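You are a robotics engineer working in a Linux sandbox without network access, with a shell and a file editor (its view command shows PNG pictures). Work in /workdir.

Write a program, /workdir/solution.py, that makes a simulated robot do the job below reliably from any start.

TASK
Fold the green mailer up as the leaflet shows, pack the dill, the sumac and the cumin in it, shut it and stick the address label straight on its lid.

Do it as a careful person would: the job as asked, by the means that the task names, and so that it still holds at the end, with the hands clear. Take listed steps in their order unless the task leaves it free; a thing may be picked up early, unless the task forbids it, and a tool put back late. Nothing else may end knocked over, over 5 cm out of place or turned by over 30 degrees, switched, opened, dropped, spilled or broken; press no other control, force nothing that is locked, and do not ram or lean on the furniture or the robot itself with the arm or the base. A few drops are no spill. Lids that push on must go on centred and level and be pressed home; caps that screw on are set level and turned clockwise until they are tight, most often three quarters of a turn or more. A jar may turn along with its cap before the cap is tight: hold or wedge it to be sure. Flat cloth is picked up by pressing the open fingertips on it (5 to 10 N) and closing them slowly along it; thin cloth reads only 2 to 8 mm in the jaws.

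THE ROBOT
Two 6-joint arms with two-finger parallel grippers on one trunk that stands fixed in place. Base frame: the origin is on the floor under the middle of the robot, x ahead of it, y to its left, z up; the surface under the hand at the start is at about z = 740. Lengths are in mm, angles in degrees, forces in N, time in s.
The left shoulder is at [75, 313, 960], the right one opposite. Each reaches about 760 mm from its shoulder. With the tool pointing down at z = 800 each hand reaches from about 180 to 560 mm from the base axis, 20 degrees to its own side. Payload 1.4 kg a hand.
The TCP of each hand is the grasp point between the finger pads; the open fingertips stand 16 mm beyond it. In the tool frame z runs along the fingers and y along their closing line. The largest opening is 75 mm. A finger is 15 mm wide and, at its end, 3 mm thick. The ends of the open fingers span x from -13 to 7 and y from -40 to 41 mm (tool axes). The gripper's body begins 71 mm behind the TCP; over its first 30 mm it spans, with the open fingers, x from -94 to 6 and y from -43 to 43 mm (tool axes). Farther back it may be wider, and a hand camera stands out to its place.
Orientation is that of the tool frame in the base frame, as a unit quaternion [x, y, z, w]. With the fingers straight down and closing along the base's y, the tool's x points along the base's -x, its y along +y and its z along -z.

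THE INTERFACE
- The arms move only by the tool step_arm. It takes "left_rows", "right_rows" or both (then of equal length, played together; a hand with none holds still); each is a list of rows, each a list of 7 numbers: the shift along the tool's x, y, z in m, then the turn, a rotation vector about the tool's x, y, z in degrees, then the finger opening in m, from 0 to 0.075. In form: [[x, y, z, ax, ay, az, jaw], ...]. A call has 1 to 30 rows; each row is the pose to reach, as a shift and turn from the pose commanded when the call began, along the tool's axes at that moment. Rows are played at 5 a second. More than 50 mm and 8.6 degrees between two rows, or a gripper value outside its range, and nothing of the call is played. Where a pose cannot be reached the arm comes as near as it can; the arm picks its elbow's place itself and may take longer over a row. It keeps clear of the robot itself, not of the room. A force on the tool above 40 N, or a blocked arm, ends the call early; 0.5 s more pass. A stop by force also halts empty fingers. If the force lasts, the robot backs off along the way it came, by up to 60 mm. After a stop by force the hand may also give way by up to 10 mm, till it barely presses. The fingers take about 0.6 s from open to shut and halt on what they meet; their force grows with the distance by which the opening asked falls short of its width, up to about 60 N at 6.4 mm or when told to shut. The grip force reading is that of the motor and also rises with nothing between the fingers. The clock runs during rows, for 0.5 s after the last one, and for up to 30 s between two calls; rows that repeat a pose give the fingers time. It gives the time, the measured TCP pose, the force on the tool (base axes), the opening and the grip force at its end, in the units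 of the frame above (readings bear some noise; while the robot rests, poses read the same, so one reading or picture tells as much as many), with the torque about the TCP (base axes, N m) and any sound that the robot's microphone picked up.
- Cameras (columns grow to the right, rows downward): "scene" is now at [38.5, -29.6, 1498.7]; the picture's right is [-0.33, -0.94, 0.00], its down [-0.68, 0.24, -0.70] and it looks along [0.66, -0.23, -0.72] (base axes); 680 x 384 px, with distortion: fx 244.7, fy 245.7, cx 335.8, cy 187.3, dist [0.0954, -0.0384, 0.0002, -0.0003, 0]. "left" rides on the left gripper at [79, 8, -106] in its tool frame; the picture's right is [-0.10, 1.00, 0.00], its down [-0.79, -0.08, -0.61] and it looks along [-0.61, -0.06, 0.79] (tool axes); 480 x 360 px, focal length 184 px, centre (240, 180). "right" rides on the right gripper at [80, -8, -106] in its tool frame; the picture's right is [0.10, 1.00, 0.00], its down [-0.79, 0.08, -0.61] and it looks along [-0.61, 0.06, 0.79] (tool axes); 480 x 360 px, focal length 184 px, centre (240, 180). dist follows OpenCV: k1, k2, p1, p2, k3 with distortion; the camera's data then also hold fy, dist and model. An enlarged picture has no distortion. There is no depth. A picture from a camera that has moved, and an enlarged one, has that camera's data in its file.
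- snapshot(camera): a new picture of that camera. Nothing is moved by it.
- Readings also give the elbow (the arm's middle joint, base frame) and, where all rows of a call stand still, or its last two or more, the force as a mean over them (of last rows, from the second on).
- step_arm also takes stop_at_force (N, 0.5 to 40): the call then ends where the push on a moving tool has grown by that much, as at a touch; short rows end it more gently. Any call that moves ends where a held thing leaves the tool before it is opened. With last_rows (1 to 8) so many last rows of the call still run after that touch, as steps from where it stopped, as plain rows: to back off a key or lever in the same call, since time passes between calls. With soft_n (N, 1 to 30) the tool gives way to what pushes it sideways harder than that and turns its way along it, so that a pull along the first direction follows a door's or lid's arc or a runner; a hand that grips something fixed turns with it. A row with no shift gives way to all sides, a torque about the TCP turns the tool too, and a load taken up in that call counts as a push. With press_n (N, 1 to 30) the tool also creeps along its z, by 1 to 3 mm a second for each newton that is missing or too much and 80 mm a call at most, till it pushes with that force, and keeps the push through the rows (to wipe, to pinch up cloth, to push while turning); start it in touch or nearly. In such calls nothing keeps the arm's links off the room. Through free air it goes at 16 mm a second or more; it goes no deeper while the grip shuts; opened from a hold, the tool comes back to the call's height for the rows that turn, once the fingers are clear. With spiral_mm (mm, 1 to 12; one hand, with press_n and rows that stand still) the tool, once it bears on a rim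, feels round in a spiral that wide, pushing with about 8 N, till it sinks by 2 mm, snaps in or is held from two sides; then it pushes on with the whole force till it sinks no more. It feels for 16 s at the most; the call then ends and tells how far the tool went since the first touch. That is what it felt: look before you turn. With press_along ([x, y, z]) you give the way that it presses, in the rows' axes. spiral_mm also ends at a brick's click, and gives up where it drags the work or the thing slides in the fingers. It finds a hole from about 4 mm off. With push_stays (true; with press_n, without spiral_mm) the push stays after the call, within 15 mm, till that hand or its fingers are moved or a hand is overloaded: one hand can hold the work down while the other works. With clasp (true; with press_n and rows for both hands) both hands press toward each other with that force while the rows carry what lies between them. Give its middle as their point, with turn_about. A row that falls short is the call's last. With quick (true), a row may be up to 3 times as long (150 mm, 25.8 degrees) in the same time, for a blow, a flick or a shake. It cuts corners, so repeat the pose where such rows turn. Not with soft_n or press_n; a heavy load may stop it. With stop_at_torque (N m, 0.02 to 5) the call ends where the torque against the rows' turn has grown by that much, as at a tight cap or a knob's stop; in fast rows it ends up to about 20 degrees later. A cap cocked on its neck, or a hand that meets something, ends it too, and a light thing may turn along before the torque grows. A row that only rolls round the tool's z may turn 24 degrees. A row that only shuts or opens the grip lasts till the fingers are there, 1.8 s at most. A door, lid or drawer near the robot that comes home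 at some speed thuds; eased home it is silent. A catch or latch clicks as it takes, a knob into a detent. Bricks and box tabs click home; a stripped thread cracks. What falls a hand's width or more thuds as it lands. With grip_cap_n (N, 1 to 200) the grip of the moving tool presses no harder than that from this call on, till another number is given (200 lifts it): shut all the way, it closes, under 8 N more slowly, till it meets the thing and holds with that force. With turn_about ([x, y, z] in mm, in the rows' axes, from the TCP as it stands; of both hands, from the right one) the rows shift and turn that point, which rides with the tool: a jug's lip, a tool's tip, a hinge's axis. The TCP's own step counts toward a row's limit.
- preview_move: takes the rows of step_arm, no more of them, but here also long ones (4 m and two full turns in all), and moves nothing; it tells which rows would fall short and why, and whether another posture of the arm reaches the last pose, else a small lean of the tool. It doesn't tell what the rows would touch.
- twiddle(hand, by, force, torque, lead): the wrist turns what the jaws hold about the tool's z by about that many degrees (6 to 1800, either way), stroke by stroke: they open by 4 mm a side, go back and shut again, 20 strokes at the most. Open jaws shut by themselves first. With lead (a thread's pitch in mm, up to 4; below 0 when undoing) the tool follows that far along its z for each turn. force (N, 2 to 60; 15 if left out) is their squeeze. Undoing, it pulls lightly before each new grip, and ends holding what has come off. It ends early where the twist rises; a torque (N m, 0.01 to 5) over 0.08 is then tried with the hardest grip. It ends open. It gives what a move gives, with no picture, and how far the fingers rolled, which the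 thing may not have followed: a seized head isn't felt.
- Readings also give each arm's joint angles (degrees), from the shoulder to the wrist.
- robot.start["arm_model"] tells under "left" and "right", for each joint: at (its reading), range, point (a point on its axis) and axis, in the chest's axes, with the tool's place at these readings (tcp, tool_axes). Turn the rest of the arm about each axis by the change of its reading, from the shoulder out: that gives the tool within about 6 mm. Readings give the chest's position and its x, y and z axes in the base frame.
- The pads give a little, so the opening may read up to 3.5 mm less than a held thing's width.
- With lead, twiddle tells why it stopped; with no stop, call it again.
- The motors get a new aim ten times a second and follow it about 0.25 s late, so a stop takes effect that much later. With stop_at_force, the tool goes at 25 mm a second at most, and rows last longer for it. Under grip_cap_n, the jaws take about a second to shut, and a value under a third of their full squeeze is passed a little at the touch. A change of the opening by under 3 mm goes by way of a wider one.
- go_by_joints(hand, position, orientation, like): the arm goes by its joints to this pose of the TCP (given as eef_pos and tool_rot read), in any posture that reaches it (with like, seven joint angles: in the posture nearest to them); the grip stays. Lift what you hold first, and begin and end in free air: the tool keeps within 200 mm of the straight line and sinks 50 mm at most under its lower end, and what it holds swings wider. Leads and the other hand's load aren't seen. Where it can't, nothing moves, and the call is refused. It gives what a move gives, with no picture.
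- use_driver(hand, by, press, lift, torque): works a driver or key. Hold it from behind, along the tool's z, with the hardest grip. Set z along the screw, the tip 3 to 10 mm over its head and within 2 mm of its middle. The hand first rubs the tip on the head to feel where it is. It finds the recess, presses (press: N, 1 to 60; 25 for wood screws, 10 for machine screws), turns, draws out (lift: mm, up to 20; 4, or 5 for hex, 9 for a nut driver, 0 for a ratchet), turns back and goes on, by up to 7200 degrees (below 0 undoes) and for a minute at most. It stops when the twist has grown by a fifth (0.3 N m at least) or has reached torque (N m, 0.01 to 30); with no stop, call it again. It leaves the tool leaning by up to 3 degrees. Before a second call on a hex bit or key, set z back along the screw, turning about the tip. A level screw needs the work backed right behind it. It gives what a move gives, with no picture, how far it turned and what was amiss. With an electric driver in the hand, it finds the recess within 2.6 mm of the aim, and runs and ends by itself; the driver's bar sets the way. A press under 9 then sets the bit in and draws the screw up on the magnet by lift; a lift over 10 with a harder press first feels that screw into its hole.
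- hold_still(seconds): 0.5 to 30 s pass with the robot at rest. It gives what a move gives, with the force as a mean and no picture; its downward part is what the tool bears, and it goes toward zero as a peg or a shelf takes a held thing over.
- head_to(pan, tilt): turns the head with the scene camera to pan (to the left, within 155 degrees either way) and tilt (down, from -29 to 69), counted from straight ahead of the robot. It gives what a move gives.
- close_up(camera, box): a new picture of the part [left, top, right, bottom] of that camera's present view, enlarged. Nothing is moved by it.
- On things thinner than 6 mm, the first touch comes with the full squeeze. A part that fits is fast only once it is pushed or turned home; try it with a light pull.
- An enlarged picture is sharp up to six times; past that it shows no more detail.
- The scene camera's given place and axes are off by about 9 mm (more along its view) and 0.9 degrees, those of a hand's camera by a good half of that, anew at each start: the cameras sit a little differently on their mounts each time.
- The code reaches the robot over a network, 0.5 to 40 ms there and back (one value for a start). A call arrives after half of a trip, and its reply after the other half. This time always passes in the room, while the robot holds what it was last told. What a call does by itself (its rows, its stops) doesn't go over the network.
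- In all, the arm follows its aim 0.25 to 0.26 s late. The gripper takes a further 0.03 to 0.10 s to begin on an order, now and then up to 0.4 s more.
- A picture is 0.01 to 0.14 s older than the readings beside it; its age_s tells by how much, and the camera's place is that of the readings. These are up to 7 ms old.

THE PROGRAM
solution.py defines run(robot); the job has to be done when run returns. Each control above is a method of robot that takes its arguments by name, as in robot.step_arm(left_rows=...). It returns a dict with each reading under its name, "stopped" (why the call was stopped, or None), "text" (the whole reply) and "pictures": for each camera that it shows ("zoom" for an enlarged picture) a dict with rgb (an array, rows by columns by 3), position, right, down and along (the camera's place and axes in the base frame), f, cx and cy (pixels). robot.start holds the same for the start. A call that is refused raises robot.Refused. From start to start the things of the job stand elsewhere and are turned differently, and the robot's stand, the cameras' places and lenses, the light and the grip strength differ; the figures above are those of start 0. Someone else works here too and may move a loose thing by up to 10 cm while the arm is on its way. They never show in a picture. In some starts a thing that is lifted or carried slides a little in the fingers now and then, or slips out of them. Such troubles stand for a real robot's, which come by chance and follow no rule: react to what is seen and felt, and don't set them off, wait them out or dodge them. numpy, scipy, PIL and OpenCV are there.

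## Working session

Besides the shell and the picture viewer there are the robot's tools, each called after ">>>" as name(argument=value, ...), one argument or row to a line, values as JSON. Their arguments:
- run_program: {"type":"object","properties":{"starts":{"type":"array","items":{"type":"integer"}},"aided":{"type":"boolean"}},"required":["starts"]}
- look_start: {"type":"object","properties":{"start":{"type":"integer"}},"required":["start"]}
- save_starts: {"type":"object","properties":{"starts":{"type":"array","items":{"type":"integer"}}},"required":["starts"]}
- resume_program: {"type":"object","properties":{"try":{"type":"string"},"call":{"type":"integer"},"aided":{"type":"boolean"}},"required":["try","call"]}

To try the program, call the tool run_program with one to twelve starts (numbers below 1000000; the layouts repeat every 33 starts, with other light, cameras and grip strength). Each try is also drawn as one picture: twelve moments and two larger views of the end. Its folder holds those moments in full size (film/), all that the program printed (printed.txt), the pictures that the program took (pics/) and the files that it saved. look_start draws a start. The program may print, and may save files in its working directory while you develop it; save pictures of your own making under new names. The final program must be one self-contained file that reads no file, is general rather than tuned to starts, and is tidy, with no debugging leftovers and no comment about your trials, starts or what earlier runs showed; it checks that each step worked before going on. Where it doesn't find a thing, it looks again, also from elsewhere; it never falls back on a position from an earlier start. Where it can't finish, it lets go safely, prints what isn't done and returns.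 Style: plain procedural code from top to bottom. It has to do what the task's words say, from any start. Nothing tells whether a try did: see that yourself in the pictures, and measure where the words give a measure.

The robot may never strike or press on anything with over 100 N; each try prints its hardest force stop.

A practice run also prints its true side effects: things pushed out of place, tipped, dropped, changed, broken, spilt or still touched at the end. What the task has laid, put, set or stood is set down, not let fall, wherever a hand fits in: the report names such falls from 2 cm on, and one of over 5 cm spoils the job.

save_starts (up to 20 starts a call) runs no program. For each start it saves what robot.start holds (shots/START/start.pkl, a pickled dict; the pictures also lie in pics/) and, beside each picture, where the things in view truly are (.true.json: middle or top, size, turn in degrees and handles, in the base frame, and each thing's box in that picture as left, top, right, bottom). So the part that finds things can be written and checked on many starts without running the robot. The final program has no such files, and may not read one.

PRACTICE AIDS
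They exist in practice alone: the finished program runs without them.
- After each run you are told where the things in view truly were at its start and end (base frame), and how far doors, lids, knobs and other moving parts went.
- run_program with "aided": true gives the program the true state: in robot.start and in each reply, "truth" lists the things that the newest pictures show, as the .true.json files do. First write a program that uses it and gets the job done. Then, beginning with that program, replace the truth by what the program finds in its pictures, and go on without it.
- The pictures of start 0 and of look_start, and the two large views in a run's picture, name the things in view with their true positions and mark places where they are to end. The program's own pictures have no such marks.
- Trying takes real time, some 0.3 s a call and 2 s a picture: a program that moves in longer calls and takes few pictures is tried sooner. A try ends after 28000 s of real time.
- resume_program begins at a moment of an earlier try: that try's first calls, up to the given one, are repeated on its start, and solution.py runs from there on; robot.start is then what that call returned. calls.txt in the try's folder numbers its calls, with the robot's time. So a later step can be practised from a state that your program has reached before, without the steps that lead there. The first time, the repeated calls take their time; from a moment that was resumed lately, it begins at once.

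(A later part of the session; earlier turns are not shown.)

>>> run_program(
  starts=[265,266,268,269,270,273,274,275,276,277,278,282],
)

```text
start 265: the program ran to its end; ended at 816 s after 556 calls; force stops 0; side effects: none; picture: runs/075_start265/film.png
truly, at the start (base frame, mm): green mailer middle [415.0, 1.0, 741.0], turned -64.0 degrees; dill middle [475.0, 314.0, 759.0], turned 12.0 degrees; green mailer inside top [419.0, 2.0, 743.0], turned -64.0 degrees; sumac middle [457.0, 398.0, 759.0], turned 12.0 degrees; cumin middle [440.0, 481.0, 759.0], turned 12.0 degrees; address label middle [471.0, -302.0, 815.0], turned -126.0 degrees; white parcel board middle [457.0, 398.0, 744.0], turned 12.0 degrees; green mailer left inner wall middle [338.0, 162.0, 741.0], turned to -0.0 degrees (shut 90.0, open 0.0); green mailer left wall top middle [351.0, 136.0, 741.0], turned to -0.0 degrees (shut 90.0, open 0.0); label feeder middle [510.0, -330.0, 777.0], turned -126.0 degrees; green mailer left back ear middle [432.0, 131.0, 741.0], turned to 0.0 degrees (shut 90.0, open 0.0); green mailer left outer wall middle [363.0, 109.0, 741.0], turned to -0.0 degrees (shut 90.0, open 0.0); green mailer left lid wing middle [502.0, 154.0, 741.0], turned to 0.0 degrees (shut 90.0, open 0.0); green mailer left front ear middle [303.0, 69.0, 741.0], turned to -0.0 degrees (shut 90.0, open 0.0); green mailer right front ear middle [398.0, -129.0, 741.0], turned to -0.0 degrees (shut 90.0, open 0.0); green mailer back wall middle [481.0, 32.0, 741.0], turned to -0.0 degrees (shut 90.0, open 0.0)
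truly, at the end (base frame, mm): green mailer middle [394.0, 9.0, 741.0], turned -88.0 degrees; cumin middle [400.0, 57.0, 754.0], turned -71.0 degrees; address label middle [399.0, -8.0, 794.0], turned -89.0 degrees; white parcel board middle [457.0, 398.0, 744.0], turned 12.0 degrees; label feeder middle [510.0, -330.0, 777.0], turned -126.0 degrees; green mailer left wall top middle [391.0, 99.0, 795.0], turned to 83.6 degrees (shut 90.0, open 0.0); green mailer left front ear middle [363.0, 98.0, 767.0], turned to 89.4 degrees (shut 90.0, open 0.0); green mailer left outer wall middle [391.0, 102.0, 768.0], turned to 89.5 degrees (shut 90.0, open 0.0)
truly, parts that move: green mailer left inner wall turns from 90 (shut) to 0 (open) degrees: -0 at the start, -0 to 102.9 on the way, 95.5 at the end; green mailer left wall top turns from 90 (shut) to 0 (open) degrees: -0 at the start, -0 to 98.6 on the way, 83.6 at the end; green mailer left back ear turns from 90 (shut) to 0 (open) degrees: 0 at the start, -1.1 to 155.2 on the way, 89.4 at the end; green mailer left outer wall turns from 90 (shut) to 0 (open) degrees: -0 at the start, -0.1 to 90.5 on the way, 89.5 at the end; green mailer left lid wing turns from 90 (shut) to 0 (open) degrees: 0 at the start, 0 to 153.7 on the way, 88.8 at the end; green mailer left front ear turns from 90 (shut) to 0 (open) degrees: -0 at the start, -4.8 to 165.6 on the way, 89.4 at the end; green mailer right front ear turns from 90 (shut) to 0 (open) degrees: -0 at the start, -4.8 to 166.6 on the way, 89.4 at the end; green mailer back wall turns from 90 (shut) to 0 (open) degrees: -0 at the start, -0 to 91.5 on the way, 91.4 at the end
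The mailer is folded, packed, shut and labelled.

start 266: the program ran to its end; ended at 826 s after 557 calls; force stops 0; side effects: none; picture: runs/075_start266/film.png
truly, at the start (base frame, mm): green mailer middle [452.0, 48.0, 741.0], turned -96.0 degrees; dill middle [434.0, 388.0, 759.0], turned -18.0 degrees; green mailer inside top [456.0, 48.0, 743.0], turned -96.0 degrees; sumac middle [461.0, 469.0, 759.0], turned -18.0 degrees; cumin middle [488.0, 550.0, 759.0], turned -18.0 degrees; address label middle [457.0, -256.0, 815.0], turned -95.0 degrees; label feeder middle [505.0, -260.0, 777.0], turned -95.0 degrees; green mailer right inner wall middle [434.0, -129.0, 741.0], turned to 0.0 degrees (shut 90.0, open 0.0); green mailer right wall top middle [437.0, -101.0, 741.0], turned to -0.0 degrees (shut 90.0, open 0.0); white parcel board middle [461.0, 469.0, 744.0], turned -18.0 degrees; green mailer right front ear middle [370.0, -54.0, 741.0], turned to -0.0 degrees (shut 90.0, open 0.0); green mailer right outer wall middle [440.0, -71.0, 741.0], turned to -0.0 degrees (shut 90.0, open 0.0); green mailer right back ear middle [512.0, -68.0, 741.0], turned to 0.0 degrees (shut 90.0, open 0.0)
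truly, at the end (base frame, mm): green mailer middle [408.0, 4.0, 741.0], turned -88.0 degrees; cumin middle [417.0, 56.0, 754.0], turned -109.0 degrees; address label middle [417.0, -23.0, 794.0], turned -89.0 degrees; white parcel board middle [461.0, 469.0, 744.0], turned -18.0 degrees; label feeder middle [505.0, -260.0, 777.0], turned -95.0 degrees; green mailer left wall top middle [405.0, 94.0, 795.0], turned to 82.3 degrees (shut 90.0, open 0.0); green mailer left front ear middle [377.0, 93.0, 767.0], turned to 89.4 degrees (shut 90.0, open 0.0); green mailer left outer wall middle [404.0, 98.0, 768.0], turned to 89.5 degrees (shut 90.0, open 0.0); green mailer left inner wall middle [405.0, 91.0, 770.0], turned to 96.8 degrees (shut 90.0, open 0.0); green mailer left lid wing middle [406.0, 87.0, 773.0], turned to 88.8 degrees (shut 90.0, open 0.0)
truly, parts that move: green mailer right inner wall turns from 90 (shut) to 0 (open) degrees: 0 at the start, 0 to 108.6 on the way, 98.5 at the end; green mailer right wall top turns from 90 (shut) to 0 (open) degrees: -0 at the start, -0.8 to 97.4 on the way, 80.6 at the end; green mailer right front ear turns from 90 (shut) to 0 (open) degrees: -0 at the start, -2.4 to 161.6 on the way, 89.4 at the end; green mailer right outer wall turns from 90 (shut) to 0 (open) degrees: -0 at the start, -0.2 to 90.4 on the way, 89.5 at the end; green mailer right back ear turns from 90 (shut) to 0 (open) degrees: 0 at the start, -3.9 to 147 on the way, 89.4 at the end; green mailer left inner wall turns from 90 (shut) to 0 (open) degrees: -0 at the start, -0 to 108.8 on the way, 96.8 at the end; green mailer left front ear turns from 90 (shut) to 0 (open) degrees: -0 at the start, -2.4 to 167.4 on the way, 89.4 at the end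; green mailer left wall top turns from 90 (shut) to 0 (open) degrees: -0 at the start, -0 to 97.1 on the way, 82.3 at the end
The mailer is folded, packed, shut and labelled.

start 268: the program ran to its end; ended at 841 s after 571 calls; force stops 0; side effects: none; picture: runs/075_start268/film.png
truly, at the start (base frame, mm): green mailer middle [406.0, -50.0, 741.0], turned -122.0 degrees; dill middle [711.0, 281.0, 759.0], turned 89.0 degrees; green mailer inside top [410.0, -52.0, 743.0], turned -122.0 degrees; sumac middle [626.0, 283.0, 759.0], turned 89.0 degrees; cumin middle [541.0, 285.0, 759.0], turned 89.0 degrees; address label middle [399.0, -415.0, 815.0], turned -78.0 degrees; green mailer right front ear middle [287.0, -105.0, 741.0], turned to -0.0 degrees (shut 90.0, open 0.0); green mailer left front ear middle [404.0, 81.0, 741.0], turned to -0.0 degrees (shut 90.0, open 0.0); green mailer front wall middle [345.0, -12.0, 741.0], turned to 0.0 degrees (shut 90.0, open 0.0); green mailer right outer wall middle [342.0, -152.0, 741.0], turned to -0.0 degrees (shut 90.0, open 0.0); green mailer right wall top middle [327.0, -177.0, 741.0], turned to -0.0 degrees (shut 90.0, open 0.0); green mailer right inner wall middle [311.0, -202.0, 741.0], turned to 0.0 degrees (shut 90.0, open 0.0); green mailer left inner wall middle [501.0, 101.0, 741.0], turned to -0.0 degrees (shut 90.0, open 0.0); green mailer left wall top middle [486.0, 77.0, 741.0], turned to -0.0 degrees (shut 90.0, open 0.0); green mailer left outer wall middle [470.0, 51.0, 741.0], turned to -0.0 degrees (shut 90.0, open 0.0); green mailer right back ear middle [408.0, -181.0, 741.0], turned to 0.0 degrees (shut 90.0, open 0.0)
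truly, at the end (base frame, mm): green mailer middle [437.0, 8.0, 741.0], turned -75.0 degrees; dill middle [430.0, 56.0, 754.0], turned 27.0 degrees; address label middle [445.0, -14.0, 794.0], turned -75.0 degrees; label feeder middle [446.0, -405.0, 777.0], turned -78.0 degrees; green mailer left wall top middle [413.0, 95.0, 795.0], turned to 82.2 degrees (shut 90.0, open 0.0); green mailer left front ear middle [386.0, 88.0, 767.0], turned to 89.4 degrees (shut 90.0, open 0.0); green mailer left outer wall middle [412.0, 99.0, 768.0], turned to 89.5 degrees (shut 90.0, open 0.0)
truly, parts that move: green mailer right front ear turns from 90 (shut) to 0 (open) degrees: -0 at the start, -3.4 to 168.5 on the way, 89.4 at the end; green mailer left front ear turns from 90 (shut) to 0 (open) degrees: -0 at the start, -3.4 to 168 on the way, 89.4 at the end; green mailer front wall turns from 90 (shut) to 0 (open) degrees: 0 at the start, -1.7 to 136.2 on the way, 88.8 at the end; green mailer right outer wall turns from 90 (shut) to 0 (open) degrees: -0 at the start, -0.1 to 90.4 on the way, 89.5 at the end; green mailer right wall top turns from 90 (shut) to 0 (open) degrees: -0 at the start, -0.8 to 98.9 on the way, 81.1 at the end; green mailer right inner wall turns from 90 (shut) to 0 (open) degrees: 0 at the start, 0 to 107.1 on the way, 98 at the end; green mailer left inner wall turns from 90 (shut) to 0 (open) degrees: -0 at the start, -0 to 107.8 on the way, 97 at the end; green mailer left wall top turns from 90 (shut) to 0 (open) degrees: -0 at the start, -0 to 98.5 on the way, 82.2 at the end
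The mailer is folded, packed, shut and labelled.

start 269: the program ran to its end; ended at 809 s after 554 calls; force stops 0; side effects: none; picture: runs/075_start269/film.png
truly, at the start (base frame, mm): green mailer middle [457.0, -36.0, 741.0], turned -120.0 degrees; dill middle [524.0, 291.0, 759.0], turned -60.0 degrees; green mailer inside top [460.0, -38.0, 743.0], turned -120.0 degrees; sumac middle [598.0, 334.0, 759.0], turned -60.0 degrees; cumin middle [671.0, 376.0, 759.0], turned -60.0 degrees; address label middle [562.0, -326.0, 815.0], turned -113.0 degrees; green mailer right inner wall middle [366.0, -191.0, 741.0], turned to 0.0 degrees (shut 90.0, open 0.0); green mailer right wall top middle [381.0, -166.0, 741.0], turned to -0.0 degrees (shut 90.0, open 0.0); green mailer right outer wall middle [396.0, -140.0, 741.0], turned to -0.0 degrees (shut 90.0, open 0.0); label feeder middle [606.0, -345.0, 777.0], turned -113.0 degrees; green mailer right back ear middle [463.0, -167.0, 741.0], turned to 0.0 degrees (shut 90.0, open 0.0); green mailer right front ear middle [339.0, -95.0, 741.0], turned to -0.0 degrees (shut 90.0, open 0.0); green mailer right lid wing middle [531.0, -196.0, 741.0], turned to 0.0 degrees (shut 90.0, open 0.0)
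truly, at the end (base frame, mm): green mailer middle [404.0, 7.0, 741.0], turned -92.0 degrees; cumin middle [413.0, 58.0, 754.0], turned -160.0 degrees; address label middle [407.0, -15.0, 794.0], turned -92.0 degrees; green mailer left wall top middle [407.0, 98.0, 795.0], turned to 87.9 degrees (shut 90.0, open 0.0); green mailer left front ear middle [378.0, 99.0, 768.0], turned to 89.3 degrees (shut 90.0, open 0.0); white parcel board middle [598.0, 334.0, 744.0], turned -60.0 degrees; green mailer left outer wall middle [407.0, 101.0, 768.0], turned to 89.5 degrees (shut 90.0, open 0.0); green mailer left inner wall middle [407.0, 94.0, 769.0], turned to 91.3 degrees (shut 90.0, open 0.0)
truly, parts that move: green mailer right inner wall turns from 90 (shut) to 0 (open) degrees: 0 at the start, 0 to 108 on the way, 98.5 at the end; green mailer right wall top turns from 90 (shut) to 0 (open) degrees: -0 at the start, -0.7 to 91.8 on the way, 80.6 at the end; green mailer right outer wall turns from 90 (shut) to 0 (open) degrees: -0 at the start, -0.2 to 89.9 on the way, 89.5 at the end; green mailer right back ear turns from 90 (shut) to 0 (open) degrees: 0 at the start, -3.9 to 155.9 on the way, 89.4 at the end; green mailer right front ear turns from 90 (shut) to 0 (open) degrees: -0 at the start, -2.7 to 169.9 on the way, 89.4 at the end; green mailer right lid wing turns from 90 (shut) to 0 (open) degrees: 0 at the start, 0 to 153 on the way, 88.8 at the end; green mailer front wall turns from 90 (shut) to 0 (open) degrees: 0 at the start, 0 to 135.8 on the way, 84.2 at the end; green mailer left front ear turns from 90 (shut) to 0 (open) degrees: -0 at the start, -2.7 to 167.1 on the way, 89.3 at the end
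The mailer is folded, packed, shut and labelled.

start 270: the program ran to its end; ended at 801 s after 554 calls; force stops 0; side effects: none; picture: runs/075_start270/film.png
truly, at the start (base frame, mm): green mailer middle [372.0, 67.0, 741.0], turned -97.0 degrees; dill middle [363.0, 353.0, 759.0], turned -73.0 degrees; green mailer inside top [376.0, 67.0, 743.0], turned -97.0 degrees; sumac middle [444.0, 378.0, 759.0], turned -73.0 degrees; cumin middle [525.0, 403.0, 759.0], turned -73.0 degrees; address label middle [371.0, -300.0, 815.0], turned -117.0 degrees; label feeder middle [414.0, -322.0, 777.0], turned -117.0 degrees; white parcel board middle [444.0, 378.0, 744.0], turned -73.0 degrees; green mailer right inner wall middle [351.0, -110.0, 741.0], turned to 0.0 degrees (shut 90.0, open 0.0); green mailer right wall top middle [355.0, -81.0, 741.0], turned to -0.0 degrees (shut 90.0, open 0.0); green mailer right outer wall middle [358.0, -52.0, 741.0], turned to -0.0 degrees (shut 90.0, open 0.0); green mailer right front ear middle [288.0, -33.0, 741.0], turned to -0.0 degrees (shut 90.0, open 0.0); green mailer left inner wall middle [393.0, 245.0, 741.0], turned to -0.0 degrees (shut 90.0, open 0.0); green mailer right back ear middle [430.0, -50.0, 741.0], turned to 0.0 degrees (shut 90.0, open 0.0)
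truly, at the end (base frame, mm): green mailer middle [412.0, 13.0, 741.0], turned -87.0 degrees; cumin middle [416.0, 66.0, 754.0], turned -143.0 degrees; address label middle [415.0, -7.0, 794.0], turned -87.0 degrees; label feeder middle [414.0, -322.0, 777.0], turned -117.0 degrees; white parcel board middle [444.0, 378.0, 744.0], turned -73.0 degrees; green mailer left wall top middle [406.0, 103.0, 795.0], turned to 82.4 degrees (shut 90.0, open 0.0); green mailer left front ear middle [379.0, 102.0, 767.0], turned to 89.4 degrees (shut 90.0, open 0.0); green mailer left outer wall middle [406.0, 107.0, 768.0], turned to 89.5 degrees (shut 90.0, open 0.0); green mailer left inner wall middle [407.0, 99.0, 770.0], turned to 96.7 degrees (shut 90.0, open 0.0)
truly, parts that move: green mailer right inner wall turns from 90 (shut) to 0 (open) degrees: 0 at the start, 0 to 107.8 on the way, 97.2 at the end; green mailer right wall top turns from 90 (shut) to 0 (open) degrees: -0 at the start, -0.8 to 97.1 on the way, 81.9 at the end; green mailer right outer wall turns from 90 (shut) to 0 (open) degrees: -0 at the start, -0.1 to 90.4 on the way, 89.5 at the end; green mailer right front ear turns from 90 (shut) to 0 (open) degrees: -0 at the start, -2.3 to 163.9 on the way, 89.4 at the end; green mailer left inner wall turns from 90 (shut) to 0 (open) degrees: -0 at the start, -0 to 109.5 on the way, 96.7 at the end; green mailer right back ear turns from 90 (shut) to 0 (open) degrees: 0 at the start, -3.8 to 157.2 on the way, 89.4 at the end; green mailer left front ear turns from 90 (shut) to 0 (open) degrees: -0 at the start, -2.3 to 165.6 on the way, 89.4 at the end; green mailer left wall top turns from 90 (shut) to 0 (open) degrees: -0 at the start, -0 to 96.7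 on the way, 82.4 at the end
The mailer is folded, packed, shut and labelled.

start 273: the program ran to its end; ended at 836 s after 583 calls; force stops 0; side effects: none; picture: runs/075_start273/film.png
truly, at the start (base frame, mm): green mailer middle [484.0, -56.0, 741.0], turned -73.0 degrees; dill middle [530.0, 229.0, 759.0], turned -35.0 degrees; green mailer inside top [488.0, -54.0, 743.0], turned -73.0 degrees; sumac middle [579.0, 298.0, 759.0], turned -35.0 degrees; cumin middle [627.0, 368.0, 759.0], turned -35.0 degrees; address label middle [537.0, -377.0, 815.0], turned -69.0 degrees; green mailer front wall middle [415.0, -78.0, 741.0], turned to 0.0 degrees (shut 90.0, open 0.0); green mailer left front ear middle [383.0, 28.0, 741.0], turned to -0.0 degrees (shut 90.0, open 0.0); green mailer right front ear middle [449.0, -182.0, 741.0], turned to -0.0 degrees (shut 90.0, open 0.0); green mailer left outer wall middle [448.0, 59.0, 741.0], turned to -0.0 degrees (shut 90.0, open 0.0); green mailer right outer wall middle [520.0, -170.0, 741.0], turned to -0.0 degrees (shut 90.0, open 0.0); green mailer left wall top middle [439.0, 87.0, 741.0], turned to -0.0 degrees (shut 90.0, open 0.0); green mailer left inner wall middle [431.0, 115.0, 741.0], turned to -0.0 degrees (shut 90.0, open 0.0); green mailer back wall middle [554.0, -34.0, 741.0], turned to -0.0 degrees (shut 90.0, open 0.0); green mailer right inner wall middle [538.0, -226.0, 741.0], turned to 0.0 degrees (shut 90.0, open 0.0); green mailer left back ear middle [520.0, 71.0, 741.0], turned to 0.0 degrees (shut 90.0, open 0.0)
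truly, at the end (base frame, mm): green mailer middle [419.0, 14.0, 741.0], turned -90.0 degrees; dill middle [424.0, -34.0, 754.0], turned -87.0 degrees; green mailer inside top [423.0, 14.0, 743.0], turned -90.0 degrees; sumac middle [428.0, 17.0, 754.0], turned -96.0 degrees; cumin middle [426.0, 60.0, 754.0], turned -126.0 degrees; address label middle [420.0, -5.0, 794.0], turned -90.0 degrees; label feeder middle [581.0, -360.0, 777.0], turned -69.0 degrees
truly, parts that move: green mailer front wall turns from 90 (shut) to 0 (open) degrees: 0 at the start, 0 to 135.3 on the way, 88.8 at the end; green mailer left front ear turns from 90 (shut) to 0 (open) degrees: -0 at the start, -1.9 to 168 on the way, 89.4 at the end; green mailer right front ear turns from 90 (shut) to 0 (open) degrees: -0 at the start, -1.9 to 165.9 on the way, 89.4 at the end; green mailer left outer wall turns from 90 (shut) to 0 (open) degrees: -0 at the start, -0.1 to 90.5 on the way, 89.5 at the end; green mailer right outer wall turns from 90 (shut) to 0 (open) degrees: -0 at the start, -0.1 to 90.4 on the way, 89.5 at the end; green mailer left wall top turns from 90 (shut) to 0 (open) degrees: -0 at the start, -0 to 94 on the way, 81 at the end; green mailer left inner wall turns from 90 (shut) to 0 (open) degrees: -0 at the start, -0 to 109 on the way, 98.1 at the end; green mailer back wall turns from 90 (shut) to 0 (open) degrees: -0 at the start, -0.3 to 94.8 on the way, 91.4 at the end
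Trouble in pack: the cumin is not in its place in the mailer.
The mailer is folded, packed, shut and labelled.

start 274: the program ran to its end; ended at 845 s after 586 calls; force stops 0; side effects: none; picture: runs/075_start274/film.png
truly, at the start (base frame, mm): green mailer middle [415.0, 108.0, 741.0], turned -115.0 degrees; dill middle [508.0, 541.0, 759.0], turned -169.0 degrees; green mailer inside top [419.0, 106.0, 743.0], turned -115.0 degrees; sumac middle [525.0, 457.0, 759.0], turned -169.0 degrees; cumin middle [542.0, 374.0, 759.0], turned -169.0 degrees; address label middle [494.0, -193.0, 815.0], turned -95.0 degrees; green mailer right front ear middle [304.0, 38.0, 741.0], turned to -0.0 degrees (shut 90.0, open 0.0); green mailer right inner wall middle [339.0, -54.0, 741.0], turned to 0.0 degrees (shut 90.0, open 0.0); green mailer right wall top middle [352.0, -28.0, 741.0], turned to -0.0 degrees (shut 90.0, open 0.0); green mailer right outer wall middle [364.0, -1.0, 741.0], turned to -0.0 degrees (shut 90.0, open 0.0); green mailer right back ear middle [433.0, -22.0, 741.0], turned to 0.0 degrees (shut 90.0, open 0.0); green mailer front wall middle [349.0, 139.0, 741.0], turned to 0.0 degrees (shut 90.0, open 0.0); green mailer back wall middle [481.0, 77.0, 741.0], turned to -0.0 degrees (shut 90.0, open 0.0); green mailer right lid wing middle [503.0, -45.0, 741.0], turned to 0.0 degrees (shut 90.0, open 0.0); green mailer lid middle [546.0, 47.0, 741.0], turned to -0.0 degrees (shut 90.0, open 0.0); green mailer left front ear middle [397.0, 238.0, 741.0], turned to -0.0 degrees (shut 90.0, open 0.0)
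truly, at the end (base frame, mm): green mailer middle [391.0, 24.0, 741.0], turned -86.0 degrees; cumin middle [395.0, 73.0, 754.0], turned 128.0 degrees; address label middle [394.0, 0.0, 794.0], turned -86.0 degrees; white parcel board middle [525.0, 458.0, 744.0], turned -169.0 degrees; green mailer left wall top middle [384.0, 114.0, 795.0], turned to 81.5 degrees (shut 90.0, open 0.0); green mailer left front ear middle [357.0, 112.0, 767.0], turned to 89.4 degrees (shut 90.0, open 0.0); green mailer left outer wall middle [384.0, 117.0, 768.0], turned to 89.5 degrees (shut 90.0, open 0.0)
truly, parts that move: green mailer right front ear turns from 90 (shut) to 0 (open) degrees: -0 at the start, -2.6 to 158.2 on the way, 89.4 at the end; green mailer right inner wall turns from 90 (shut) to 0 (open) degrees: 0 at the start, 0 to 108.3 on the way, 97 at the end; green mailer right wall top turns from 90 (shut) to 0 (open) degrees: -0 at the start, -0.7 to 99 on the way, 82.1 at the end; green mailer right outer wall turns from 90 (shut) to 0 (open) degrees: -0 at the start, -0.3 to 90.4 on the way, 89.5 at the end; green mailer right back ear turns from 90 (shut) to 0 (open) degrees: 0 at the start, -4.2 to 150.6 on the way, 89.4 at the end; green mailer front wall turns from 90 (shut) to 0 (open) degrees: 0 at the start, -1.7 to 135.8 on the way, 88.8 at the end; green mailer back wall turns from 90 (shut) to 0 (open) degrees: -0 at the start, -0 to 91.5 on the way, 91.4 at the end; green mailer right lid wing turns from 90 (shut) to 0 (open) degrees: 0 at the start, 0 to 152 on the way, 88.8 at the end
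Trouble in right_wing: the right wing crease stands at only 75 degrees.
The mailer is folded, packed, shut and labelled.

start 275: the program ran to its end; ended at 47 s after 41 calls; force stops 0; side effects: none; picture: runs/075_start275/film.png
truly, at the start (base frame, mm): green mailer middle [463.0, -112.0, 741.0], turned -114.0 degrees; dill middle [664.0, 326.0, 759.0], turned 73.0 degrees; green mailer inside top [466.0, -114.0, 743.0], turned -114.0 degrees; sumac middle [583.0, 350.0, 759.0], turned 73.0 degrees; cumin middle [501.0, 375.0, 759.0], turned 73.0 degrees; address label middle [450.0, -392.0, 815.0], turned -74.0 degrees; green mailer front wall middle [396.0, -82.0, 741.0], turned to 0.0 degrees (shut 90.0, open 0.0); green mailer right front ear middle [352.0, -183.0, 741.0], turned to -0.0 degrees (shut 90.0, open 0.0); green mailer left front ear middle [442.0, 18.0, 741.0], turned to -0.0 degrees (shut 90.0, open 0.0); green mailer right outer wall middle [413.0, -221.0, 741.0], turned to -0.0 degrees (shut 90.0, open 0.0); green mailer right wall top middle [401.0, -249.0, 741.0], turned to -0.0 degrees (shut 90.0, open 0.0); green mailer left inner wall middle [536.0, 51.0, 741.0], turned to -0.0 degrees (shut 90.0, open 0.0); green mailer right inner wall middle [389.0, -275.0, 741.0], turned to 0.0 degrees (shut 90.0, open 0.0); green mailer left wall top middle [524.0, 25.0, 741.0], turned to -0.0 degrees (shut 90.0, open 0.0); green mailer left outer wall middle [512.0, -2.0, 741.0], turned to -0.0 degrees (shut 90.0, open 0.0); green mailer right back ear middle [483.0, -241.0, 741.0], turned to 0.0 degrees (shut 90.0, open 0.0)
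truly, at the end (base frame, mm): green mailer middle [463.0, -112.0, 741.0], turned -114.0 degrees; dill middle [664.0, 326.0, 759.0], turned 73.0 degrees; green mailer inside top [466.0, -114.0, 743.0], turned -114.0 degrees; sumac middle [583.0, 350.0, 759.0], turned 73.0 degrees; cumin middle [501.0, 375.0, 759.0], turned 73.0 degrees; address label middle [450.0, -392.0, 815.0], turned -74.0 degrees; green mailer right inner wall middle [389.0, -275.0, 741.0], turned to 0.0 degrees (shut 90.0, open 0.0); label feeder middle [496.0, -378.0, 777.0], turned -74.0 degrees; green mailer right wall top middle [401.0, -249.0, 741.0], turned to -0.0 degrees (shut 90.0, open 0.0); green mailer right outer wall middle [413.0, -221.0, 741.0], turned to -0.0 degrees (shut 90.0, open 0.0); green mailer right front ear middle [352.0, -183.0, 741.0], turned to -0.0 degrees (shut 90.0, open 0.0); green mailer right back ear middle [483.0, -241.0, 741.0], turned to 0.0 degrees (shut 90.0, open 0.0); white parcel board middle [583.0, 350.0, 744.0], turned 73.0 degrees
truly, parts that move: green mailer front wall turns from 90 (shut) to 0 (open) degrees: 0 at the start, 0 to 0 on the way, 0 at the end; green mailer right front ear turns from 90 (shut) to 0 (open) degrees: -0 at the start, -0 to -0 on the way, -0 at the end; green mailer left front ear turns from 90 (shut) to 0 (open) degrees: -0 at the start, -0 to -0 on the way, -0 at the end; green mailer right outer wall turns from 90 (shut) to 0 (open) degrees: -0 at the start, -0 to -0 on the way, -0 at the end; green mailer right wall top turns from 90 (shut) to 0 (open) degrees: -0 at the start, -0 to -0 on the way, -0 at the end; green mailer left inner wall turns from 90 (shut) to 0 (open) degrees: -0 at the start, -0 to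 -0 on the way, -0 at the end; green mailer right inner wall turns from 90 (shut) to 0 (open) degrees: 0 at the start, 0 to 0 on the way, 0 at the end; green mailer left wall top turns from 90 (shut) to 0 (open) degrees: -0 at the start, -0 to -0 on the way, -0 at the end
Trouble in calibrate_arms: a pose is out of the left arm's reach.
Trouble in calibrate_arms: a pose is out of the left arm's reach.
Trouble in calibrate_arms: a pose is out of the left arm's reach.
Not done: calibrating the arms, raising the back wall, moving the mailer off the table's edge, raising the front wall, creasing the front wall, creasing the back wall, folding the left ears in, folding the right ears in, rolling the left side in, rolling the right side in, packing the tins, bending the tuck flap, bending the right wing, bending the left wing, lowering the lid, shutting the lid, putting the label on, pressing the label down.

start 276: the program ran to its end; ended at 900 s after 603 calls; force stops 0; side effects: none; picture: runs/075_start276/film.png
truly, at the start (base frame, mm): green mailer middle [463.0, 113.0, 741.0], turned -87.0 degrees; dill middle [460.0, 458.0, 759.0], turned -126.0 degrees; green mailer inside top [467.0, 113.0, 743.0], turned -87.0 degrees; sumac middle [529.0, 408.0, 759.0], turned -126.0 degrees; cumin middle [599.0, 359.0, 759.0], turned -126.0 degrees; address label middle [460.0, -212.0, 815.0], turned -82.0 degrees; green mailer right front ear middle [397.0, -1.0, 741.0], turned to -0.0 degrees (shut 90.0, open 0.0); green mailer front wall middle [390.0, 109.0, 741.0], turned to 0.0 degrees (shut 90.0, open 0.0); green mailer right outer wall middle [469.0, -7.0, 741.0], turned to -0.0 degrees (shut 90.0, open 0.0); green mailer right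 wall top middle [471.0, -37.0, 741.0], turned to -0.0 degrees (shut 90.0, open 0.0); green mailer right inner wall middle [472.0, -66.0, 741.0], turned to 0.0 degrees (shut 90.0, open 0.0); green mailer left front ear middle [386.0, 219.0, 741.0], turned to -0.0 degrees (shut 90.0, open 0.0); green mailer right back ear middle [540.0, 7.0, 741.0], turned to 0.0 degrees (shut 90.0, open 0.0); label feeder middle [507.0, -206.0, 777.0], turned -82.0 degrees; green mailer back wall middle [536.0, 116.0, 741.0], turned to -0.0 degrees (shut 90.0, open 0.0); green mailer left outer wall middle [457.0, 232.0, 741.0], turned to -0.0 degrees (shut 90.0, open 0.0)
truly, at the end (base frame, mm): green mailer middle [417.0, 12.0, 741.0], turned -87.0 degrees; cumin middle [420.0, 61.0, 754.0], turned 157.0 degrees; address label middle [422.0, -10.0, 794.0], turned -87.0 degrees; white parcel board middle [529.0, 408.0, 744.0], turned -126.0 degrees; label feeder middle [507.0, -206.0, 777.0], turned -82.0 degrees; green mailer left wall top middle [413.0, 102.0, 795.0], turned to 82.9 degrees (shut 90.0, open 0.0); green mailer left front ear middle [386.0, 101.0, 767.0], turned to 89.4 degrees (shut 90.0, open 0.0); green mailer left outer wall middle [413.0, 105.0, 768.0], turned to 89.5 degrees (shut 90.0, open 0.0); green mailer left inner wall middle [413.0, 98.0, 770.0], turned to 96.2 degrees (shut 90.0, open 0.0); green mailer left lid wing middle [414.0, 94.0, 773.0], turned to 88.8 degrees (shut 90.0, open 0.0)
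truly, parts that move: green mailer right front ear turns from 90 (shut) to 0 (open) degrees: -0 at the start, -2.4 to 156.7 on the way, 89.4 at the end; green mailer front wall turns from 90 (shut) to 0 (open) degrees: 0 at the start, -1.4 to 135.6 on the way, 88.8 at the end; green mailer right outer wall turns from 90 (shut) to 0 (open) degrees: -0 at the start, -0.1 to 90.1 on the way, 89.5 at the end; green mailer right wall top turns from 90 (shut) to 0 (open) degrees: -0 at the start, -0.7 to 88.5 on the way, 86.8 at the end; green mailer right inner wall turns from 90 (shut) to 0 (open) degrees: 0 at the start, 0 to 104.4 on the way, 92.4 at the end; green mailer left front ear turns from 90 (shut) to 0 (open) degrees: -0 at the start, -2.4 to 167.8 on the way, 89.4 at the end; green mailer right back ear turns from 90 (shut) to 0 (open) degrees: 0 at the start, -3.6 to 156.1 on the way, 89.4 at the end; green mailer back wall turns from 90 (shut) to 0 (open) degrees: -0 at the start, -0 to 97.3 on the way, 91.4 at the end
Trouble in left_wing: the mailer was not found.
The mailer is folded, packed, shut and labelled.

start 277: the program ran to its end; ended at 868 s after 575 calls; force stops 0; side effects: none; picture: runs/075_start277/film.png
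truly, at the start (base frame, mm): green mailer middle [477.0, -70.0, 741.0], turned -75.0 degrees; dill middle [552.0, 459.0, 759.0], turned -123.0 degrees; green mailer inside top [481.0, -69.0, 743.0], turned -75.0 degrees; sumac middle [623.0, 413.0, 759.0], turned -123.0 degrees; cumin middle [694.0, 366.0, 759.0], turned -123.0 degrees; address label middle [605.0, -382.0, 815.0], turned -55.0 degrees; green mailer left front ear middle [379.0, 17.0, 741.0], turned to -0.0 degrees (shut 90.0, open 0.0); green mailer front wall middle [407.0, -89.0, 741.0], turned to 0.0 degrees (shut 90.0, open 0.0); green mailer left outer wall middle [446.0, 46.0, 741.0], turned to -0.0 degrees (shut 90.0, open 0.0); green mailer left wall top middle [438.0, 75.0, 741.0], turned to -0.0 degrees (shut 90.0, open 0.0); green mailer left inner wall middle [430.0, 103.0, 741.0], turned to -0.0 degrees (shut 90.0, open 0.0); green mailer right front ear middle [437.0, -195.0, 741.0], turned to -0.0 degrees (shut 90.0, open 0.0); green mailer left back ear middle [517.0, 55.0, 741.0], turned to 0.0 degrees (shut 90.0, open 0.0); green mailer back wall middle [548.0, -51.0, 741.0], turned to -0.0 degrees (shut 90.0, open 0.0); green mailer right outer wall middle [508.0, -186.0, 741.0], turned to -0.0 degrees (shut 90.0, open 0.0); green mailer right wall top middle [516.0, -215.0, 741.0], turned to -0.0 degrees (shut 90.0, open 0.0)
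truly, at the end (base frame, mm): green mailer middle [460.0, 24.0, 741.0], turned -74.0 degrees; cumin middle [452.0, 72.0, 754.0], turned 173.0 degrees; address label middle [468.0, 4.0, 794.0], turned -74.0 degrees
truly, parts that move: green mailer left front ear turns from 90 (shut) to 0 (open) degrees: -0 at the start, -1.2 to 167.6 on the way, 89.4 at the end; green mailer front wall turns from 90 (shut) to 0 (open) degrees: 0 at the start, 0 to 134.9 on the way, 88.2 at the end; green mailer left outer wall turns from 90 (shut) to 0 (open) degrees: -0 at the start, -0.1 to 90.5 on the way, 89.5 at the end; green mailer left wall top turns from 90 (shut) to 0 (open) degrees: -0 at the start, -0 to 98.2 on the way, 81.7 at the end; green mailer left inner wall turns from 90 (shut) to 0 (open) degrees: -0 at the start, -0.1 to 109.1 on the way, 97.5 at the end; green mailer right front ear turns from 90 (shut) to 0 (open) degrees: -0 at the start, -1.2 to 161.6 on the way, 89.4 at the end; green mailer left back ear turns from 90 (shut) to 0 (open) degrees: 0 at the start, -1.1 to 151.1 on the way, 89.4 at the end; green mailer back wall turns from 90 (shut) to 0 (open) degrees: -0 at the start, -0.2 to 102.1 on the way, 91.4 at the end
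Trouble in raise_lid: the back crease stands at only 44 degrees.
The mailer is folded, packed, shut and labelled.

start 278: the program ran to its end; ended at 775 s after 539 calls; force stops 0; side effects: none; picture: runs/075_start278/film.png
truly, at the start (base frame, mm): green mailer middle [464.0, -53.0, 741.0], turned -83.0 degrees; dill middle [593.0, 280.0, 759.0], turned 66.0 degrees; green mailer inside top [468.0, -53.0, 743.0], turned -83.0 degrees; sumac middle [516.0, 315.0, 759.0], turned 66.0 degrees; cumin middle [438.0, 349.0, 759.0], turned 66.0 degrees; address label middle [540.0, -423.0, 815.0], turned -111.0 degrees; label feeder middle [585.0, -441.0, 777.0], turned -111.0 degrees; white parcel board middle [516.0, 315.0, 744.0], turned 66.0 degrees; green mailer right inner wall middle [487.0, -230.0, 741.0], turned to 0.0 degrees (shut 90.0, open 0.0); green mailer right front ear middle [408.0, -171.0, 741.0], turned to -0.0 degrees (shut 90.0, open 0.0); green mailer right wall top middle [484.0, -202.0, 741.0], turned to -0.0 degrees (shut 90.0, open 0.0); green mailer right outer wall middle [480.0, -172.0, 741.0], turned to -0.0 degrees (shut 90.0, open 0.0)
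truly, at the end (base frame, mm): green mailer middle [412.0, 0.0, 741.0], turned -86.0 degrees; cumin middle [415.0, 49.0, 754.0], turned 1.0 degrees; address label middle [419.0, -20.0, 794.0], turned -86.0 degrees; white parcel board middle [516.0, 315.0, 744.0], turned 66.0 degrees; label feeder middle [585.0, -441.0, 777.0], turned -111.0 degrees; green mailer left wall top middle [406.0, 90.0, 795.0], turned to 82.6 degrees (shut 90.0, open 0.0); green mailer left front ear middle [379.0, 88.0, 767.0], turned to 89.4 degrees (shut 90.0, open 0.0)
truly, parts that move: green mailer right inner wall turns from 90 (shut) to 0 (open) degrees: 0 at the start, 0 to 102.9 on the way, 97.9 at the end; green mailer right front ear turns from 90 (shut) to 0 (open) degrees: -0 at the start, -3 to 163.3 on the way, 89.4 at the end; green mailer right wall top turns from 90 (shut) to 0 (open) degrees: -0 at the start, -0.7 to 98.3 on the way, 81.3 at the end; green mailer right outer wall turns from 90 (shut) to 0 (open) degrees: -0 at the start, -0.1 to 90.1 on the way, 89.5 at the end; green mailer left outer wall turns from 90 (shut) to 0 (open) degrees: -0 at the start, -0.1 to 90.5 on the way, 89.5 at the end; green mailer left wall top turns from 90 (shut) to 0 (open) degrees: -0 at the start, -0 to 98 on the way, 82.6 at the end; green mailer left back ear turns from 90 (shut) to 0 (open) degrees: 0 at the start, -1.1 to 156.7 on the way, 89.4 at the end; green mailer left front ear turns from 90 (shut) to 0 (open) degrees: -0 at the start, -3 to 167.2 on the way, 89.4 at the end
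The mailer is folded, packed, shut and labelled.

start 282: the program ran to its end; ended at 876 s after 588 calls; force stops 0; side effects: none; picture: runs/075_start282/film.png
truly, at the start (base frame, mm): green mailer middle [470.0, -55.0, 741.0], turned -122.0 degrees; dill middle [479.0, 248.0, 759.0], turned 15.0 degrees; green mailer inside top [473.0, -57.0, 743.0], turned -122.0 degrees; sumac middle [457.0, 330.0, 759.0], turned 15.0 degrees; cumin middle [434.0, 412.0, 759.0], turned 15.0 degrees; address label middle [458.0, -417.0, 815.0], turned -54.0 degrees; white parcel board middle [457.0, 330.0, 744.0], turned 15.0 degrees; label feeder middle [497.0, -389.0, 777.0], turned -54.0 degrees; green mailer left front ear middle [467.0, 76.0, 741.0], turned to -0.0 degrees (shut 90.0, open 0.0); green mailer right inner wall middle [375.0, -206.0, 741.0], turned to 0.0 degrees (shut 90.0, open 0.0); green mailer front wall middle [408.0, -16.0, 741.0], turned to 0.0 degrees (shut 90.0, open 0.0); green mailer left wall top middle [549.0, 73.0, 741.0], turned to -0.0 degrees (shut 90.0, open 0.0); green mailer left inner wall middle [564.0, 97.0, 741.0], turned to -0.0 degrees (shut 90.0, open 0.0); green mailer left outer wall middle [533.0, 47.0, 741.0], turned to -0.0 degrees (shut 90.0, open 0.0); green mailer right wall top middle [390.0, -182.0, 741.0], turned to -0.0 degrees (shut 90.0, open 0.0); green mailer right outer wall middle [406.0, -157.0, 741.0], turned to -0.0 degrees (shut 90.0, open 0.0)
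truly, at the end (base frame, mm): green mailer middle [446.0, 18.0, 741.0], turned -74.0 degrees; cumin middle [440.0, 67.0, 754.0], turned -51.0 degrees; address label middle [456.0, -4.0, 794.0], turned -74.0 degrees; label feeder middle [497.0, -389.0, 777.0], turned -54.0 degrees; white parcel board middle [456.0, 351.0, 744.0], turned 12.0 degrees; green mailer left wall top middle [421.0, 105.0, 794.0], turned to 91.8 degrees (shut 90.0, open 0.0)
truly, parts that move: green mailer left front ear turns from 90 (shut) to 0 (open) degrees: -0 at the start, -2.6 to 160.7 on the way, 89.4 at the end; green mailer right inner wall turns from 90 (shut) to 0 (open) degrees: 0 at the start, 0 to 107.9 on the way, 97.7 at the end; green mailer front wall turns from 90 (shut) to 0 (open) degrees: 0 at the start, 0 to 135.7 on the way, 88.8 at the end; green mailer left wall top turns from 90 (shut) to 0 (open) degrees: -0 at the start, -0 to 98.8 on the way, 91.8 at the end; green mailer left inner wall turns from 90 (shut) to 0 (open) degrees: -0 at the start, -0.1 to 106.1 on the way, 87.4 at the end; green mailer left outer wall turns from 90 (shut) to 0 (open) degrees: -0 at the start, -0.1 to 90.5 on the way, 89.5 at the end; green mailer right wall top turns from 90 (shut) to 0 (open) degrees: -0 at the start, -0.8 to 99.2 on the way, 81.4 at the end; green mailer right outer wall turns from 90 (shut) to 0 (open) degrees: -0 at the start, -0.1 to 90.3 on the way, 89.5 at the end
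Trouble in left_ears: the left back ear crease stands at only 22 degrees.
The mailer is folded, packed, shut and labelled.
```

```bash
cd /workdir; cat runs/075_start275/printed.txt | head -20; head -c 5000 runs/075_start275/log.txt; echo; cat runs/075_start275/calls.txt | head -40
```

```text
Trouble in calibrate_arms: a pose is out of the left arm's reach.
Trouble in calibrate_arms: a pose is out of the left arm's reach.
Trouble in calibrate_arms: a pose is out of the left arm's reach.
Not done: calibrating the arms, raising the back wall, moving the mailer off the table's edge, raising the front wall, creasing the front wall, creasing the back wall, folding the left ears in, folding the right ears in, rolling the left side in, rolling the right side in, packing the tins, bending the tuck flap, bending the right wing, bending the left wing, lowering the lid, shutting the lid, putting the label on, pressing the label down.
frame [ 454.1  -97.1 -113.8] true None head [ -5.6   8.2 -11.3  -0.6  -0.7  -0.1] edge 307.2 -0.5
     dill [652 338 748] 0.84 
     sumac [571 362 748] 0.70 
     cumin [490 386 748] 0.75 
     label [443 -375 -74 75] 1.00 
=== MARK survey 16 t8
UNREACH left [-86.9 -37.4 116.2] [ 37.6  73.9  15.   86.   80.1 -47.7] 22.2
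TROUBLE #18 calibrate_arms a pose is out of the left arm's reach
UNREACH left [-98.6 -55.  153.6] [ 37.7  63.7  21.6  86.   81.9 -51.9] 15.4
UNREACH left [-100.2  -56.   171. ] [ 37.5  67.2  15.   86.   81.9 -52.1] 38.9
UNREACH left [-101.9  -57.   188.3] [ 37.4  68.6  15.   86.   81.9 -52.2] 57.2
UNREACH left [-109.7  -66.   199.9] [ 36.7  64.8  15.   86.   81.8 -52.9] 56.3
UNREACH left [-117.6  -75.   211.6] [ 36.   60.9  15.   86.   81.7 -53.6] 66.9
UNREACH left [-125.4  -84.   223.2] [ 35.3  57.3  15.   86.   81.6 -54.3] 82.8
UNREACH left [-133.3  -93.   234.9] [ 34.6  54.2  17.6  86.   81.5 -55. ] 87.4
UNREACH left [-141.1 -102.   246.5] [ 33.8  50.3  22.3  86.   81.4 -55.8] 84.5
UNREACH left [-148.9 -111.   258.2] [ 33.   47.7  24.   86.   81.3 -56.6] 90.3
UNREACH left [-169.1  -93.1  267.2] [ 30.4  44.1  30.6  86.   81.9 -57.6] 49.4
UNREACH left [-189.3  -75.2  276.2] [ 27.9  42.3  33.3  86.   82.2 -58.6] 20.4
    look#24 203/8 box[454 -97 -114]
UNREACH left [-87.  -37.3 116.2] [ 37.6  74.1  15.   86.   80.1 -47.8] 23.1
TROUBLE #26 calibrate_arms a pose is out of the left arm's reach
UNREACH left [-98.5 -53.5 155.1] [ 37.6  66.3  16.   86.   81.8 -51.9] 30.5
UNREACH left [-100.2  -54.5  172.4] [ 37.5  68.1  15.   86.   81.8 -52. ] 40.5
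UNREACH left [-101.8  -55.5  189.8] [ 37.3  69.2  15.   86.   81.8 -52.2] 60.8
UNREACH left [-109.7  -64.5  201.4] [ 36.7  65.5  15.   86.   81.7 -52.8] 57.3
UNREACH left [-117.5  -73.5  213. ] [ 36.   61.8  15.   86.   81.6 -53.5] 64.7
UNREACH left [-125.3  -82.6  224.7] [ 35.3  58.2  15.   86.   81.5 -54.2] 78.9
UNREACH left [-133.2  -91.6  236.3] [ 34.5  55.3  15.   86.   81.4 -55. ] 91.7
UNREACH left [-141.  -100.6  248. ] [ 33.8  52.7  16.4  86.   81.3 -55.7] 101.5
UNREACH left [-148.8 -109.6  259.6] [ 33.   50.4  16.9  86.   81.2 -56.5] 111.4
UNREACH left [-163.9  -92.5  269.2] [ 31.   47.4  23.1  86.   81.8 -57.3] 72.5
UNREACH left [-179.   -75.4  278.8] [ 29.1  45.4  26.3  86.   82.1 -58.1] 42.6
UNREACH left [-194.1  -58.4  288.4] [ 27.2  44.2  27.7  86.   82.2 -58.8] 17.7
UNREACH left [-87.  -37.3 116.2] [ 37.6  74.1  15.   86.   80.1 -47.8] 22.8
TROUBLE #34 calibrate_arms a pose is out of the left arm's reach
UNREACH left [-96.9 -54.6 153.7] [ 37.9  64.   21.3  86.   81.9 -51.6] 16.0
UNREACH left [-98.6 -55.7 171. ] [ 37.7  67.3  15.   86.   81.9 -51.8] 38.4
UNREACH left [-100.2  -56.7  188.4] [ 37.6  68.6  15.   86.   81.8 -51.9] 56.7
UNREACH left [-108.1  -65.7  200. ] [ 36.9  64.8  15.   86.   81.8 -52.6] 55.8
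UNREACH left [-116.   -74.7  211.6] [ 36.2  60.9  15.   86.   81.7 -53.3] 66.5
UNREACH left [-123.8  -83.6  223.3] [ 35.5  57.4  15.   86.   81.6 -54. ] 82.0
UNREACH left [-131.7  -92.6  234.9] [ 34.8  54.2  17.8  86.   81.5 -54.7] 86.6
UNREACH left [-139.6 -101.6  246.6] [ 34.   50.3  22.5  86.   81.4 -55.5] 83.4
UNREACH left [-147.4 -110.6  258.2] [ 33.2  47.6  24.3  86.   81.3 -56.3] 89.0
UNREACH left [-167.7  -93.   267.1] [ 30.6  44.1  30.8  86.   81.9 -57.3] 48.7
UNREACH left [-187.9  -75.4  276. ] [ 28.1  42.3  33.5  86.   82.2 -58.3] 20.1

1 2.6 s step_arm
2 3.3 s go_by_joints
3 4.1 s go_by_joints
4 5.2 s head_to
5 6.2 s hold_still
6 6.3 s snapshot
7 6.5 s close_up
8 6.6 s snapshot
9 6.7 s close_up
10 6.7 s snapshot
11 6.9 s close_up
12 6.9 s snapshot
13 7.1 s close_up
14 7.1 s snapshot
15 7.3 s close_up
16 8.1 s step_arm
17 11.3 s step_arm
18 11.3 s snapshot
19 11.4 s close_up
20 14.6 s step_arm
21 18.6 s step_arm
22 19.4 s go_by_joints
23 20.1 s go_by_joints
24 20.2 s close_up
25 23.7 s step_arm
26 23.8 s snapshot
27 23.9 s close_up
28 27.1 s step_arm
29 31.3 s step_arm
30 32.0 s go_by_joints
31 32.8 s go_by_joints
32 32.8 s close_up
33 36.6 s step_arm
34 36.6 s snapshot
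35 36.8 s close_up
36 40.0 s step_arm
37 44.0 s step_arm
38 44.8 s go_by_joints
39 45.5 s go_by_joints
40 46.3 s go_by_joints
```

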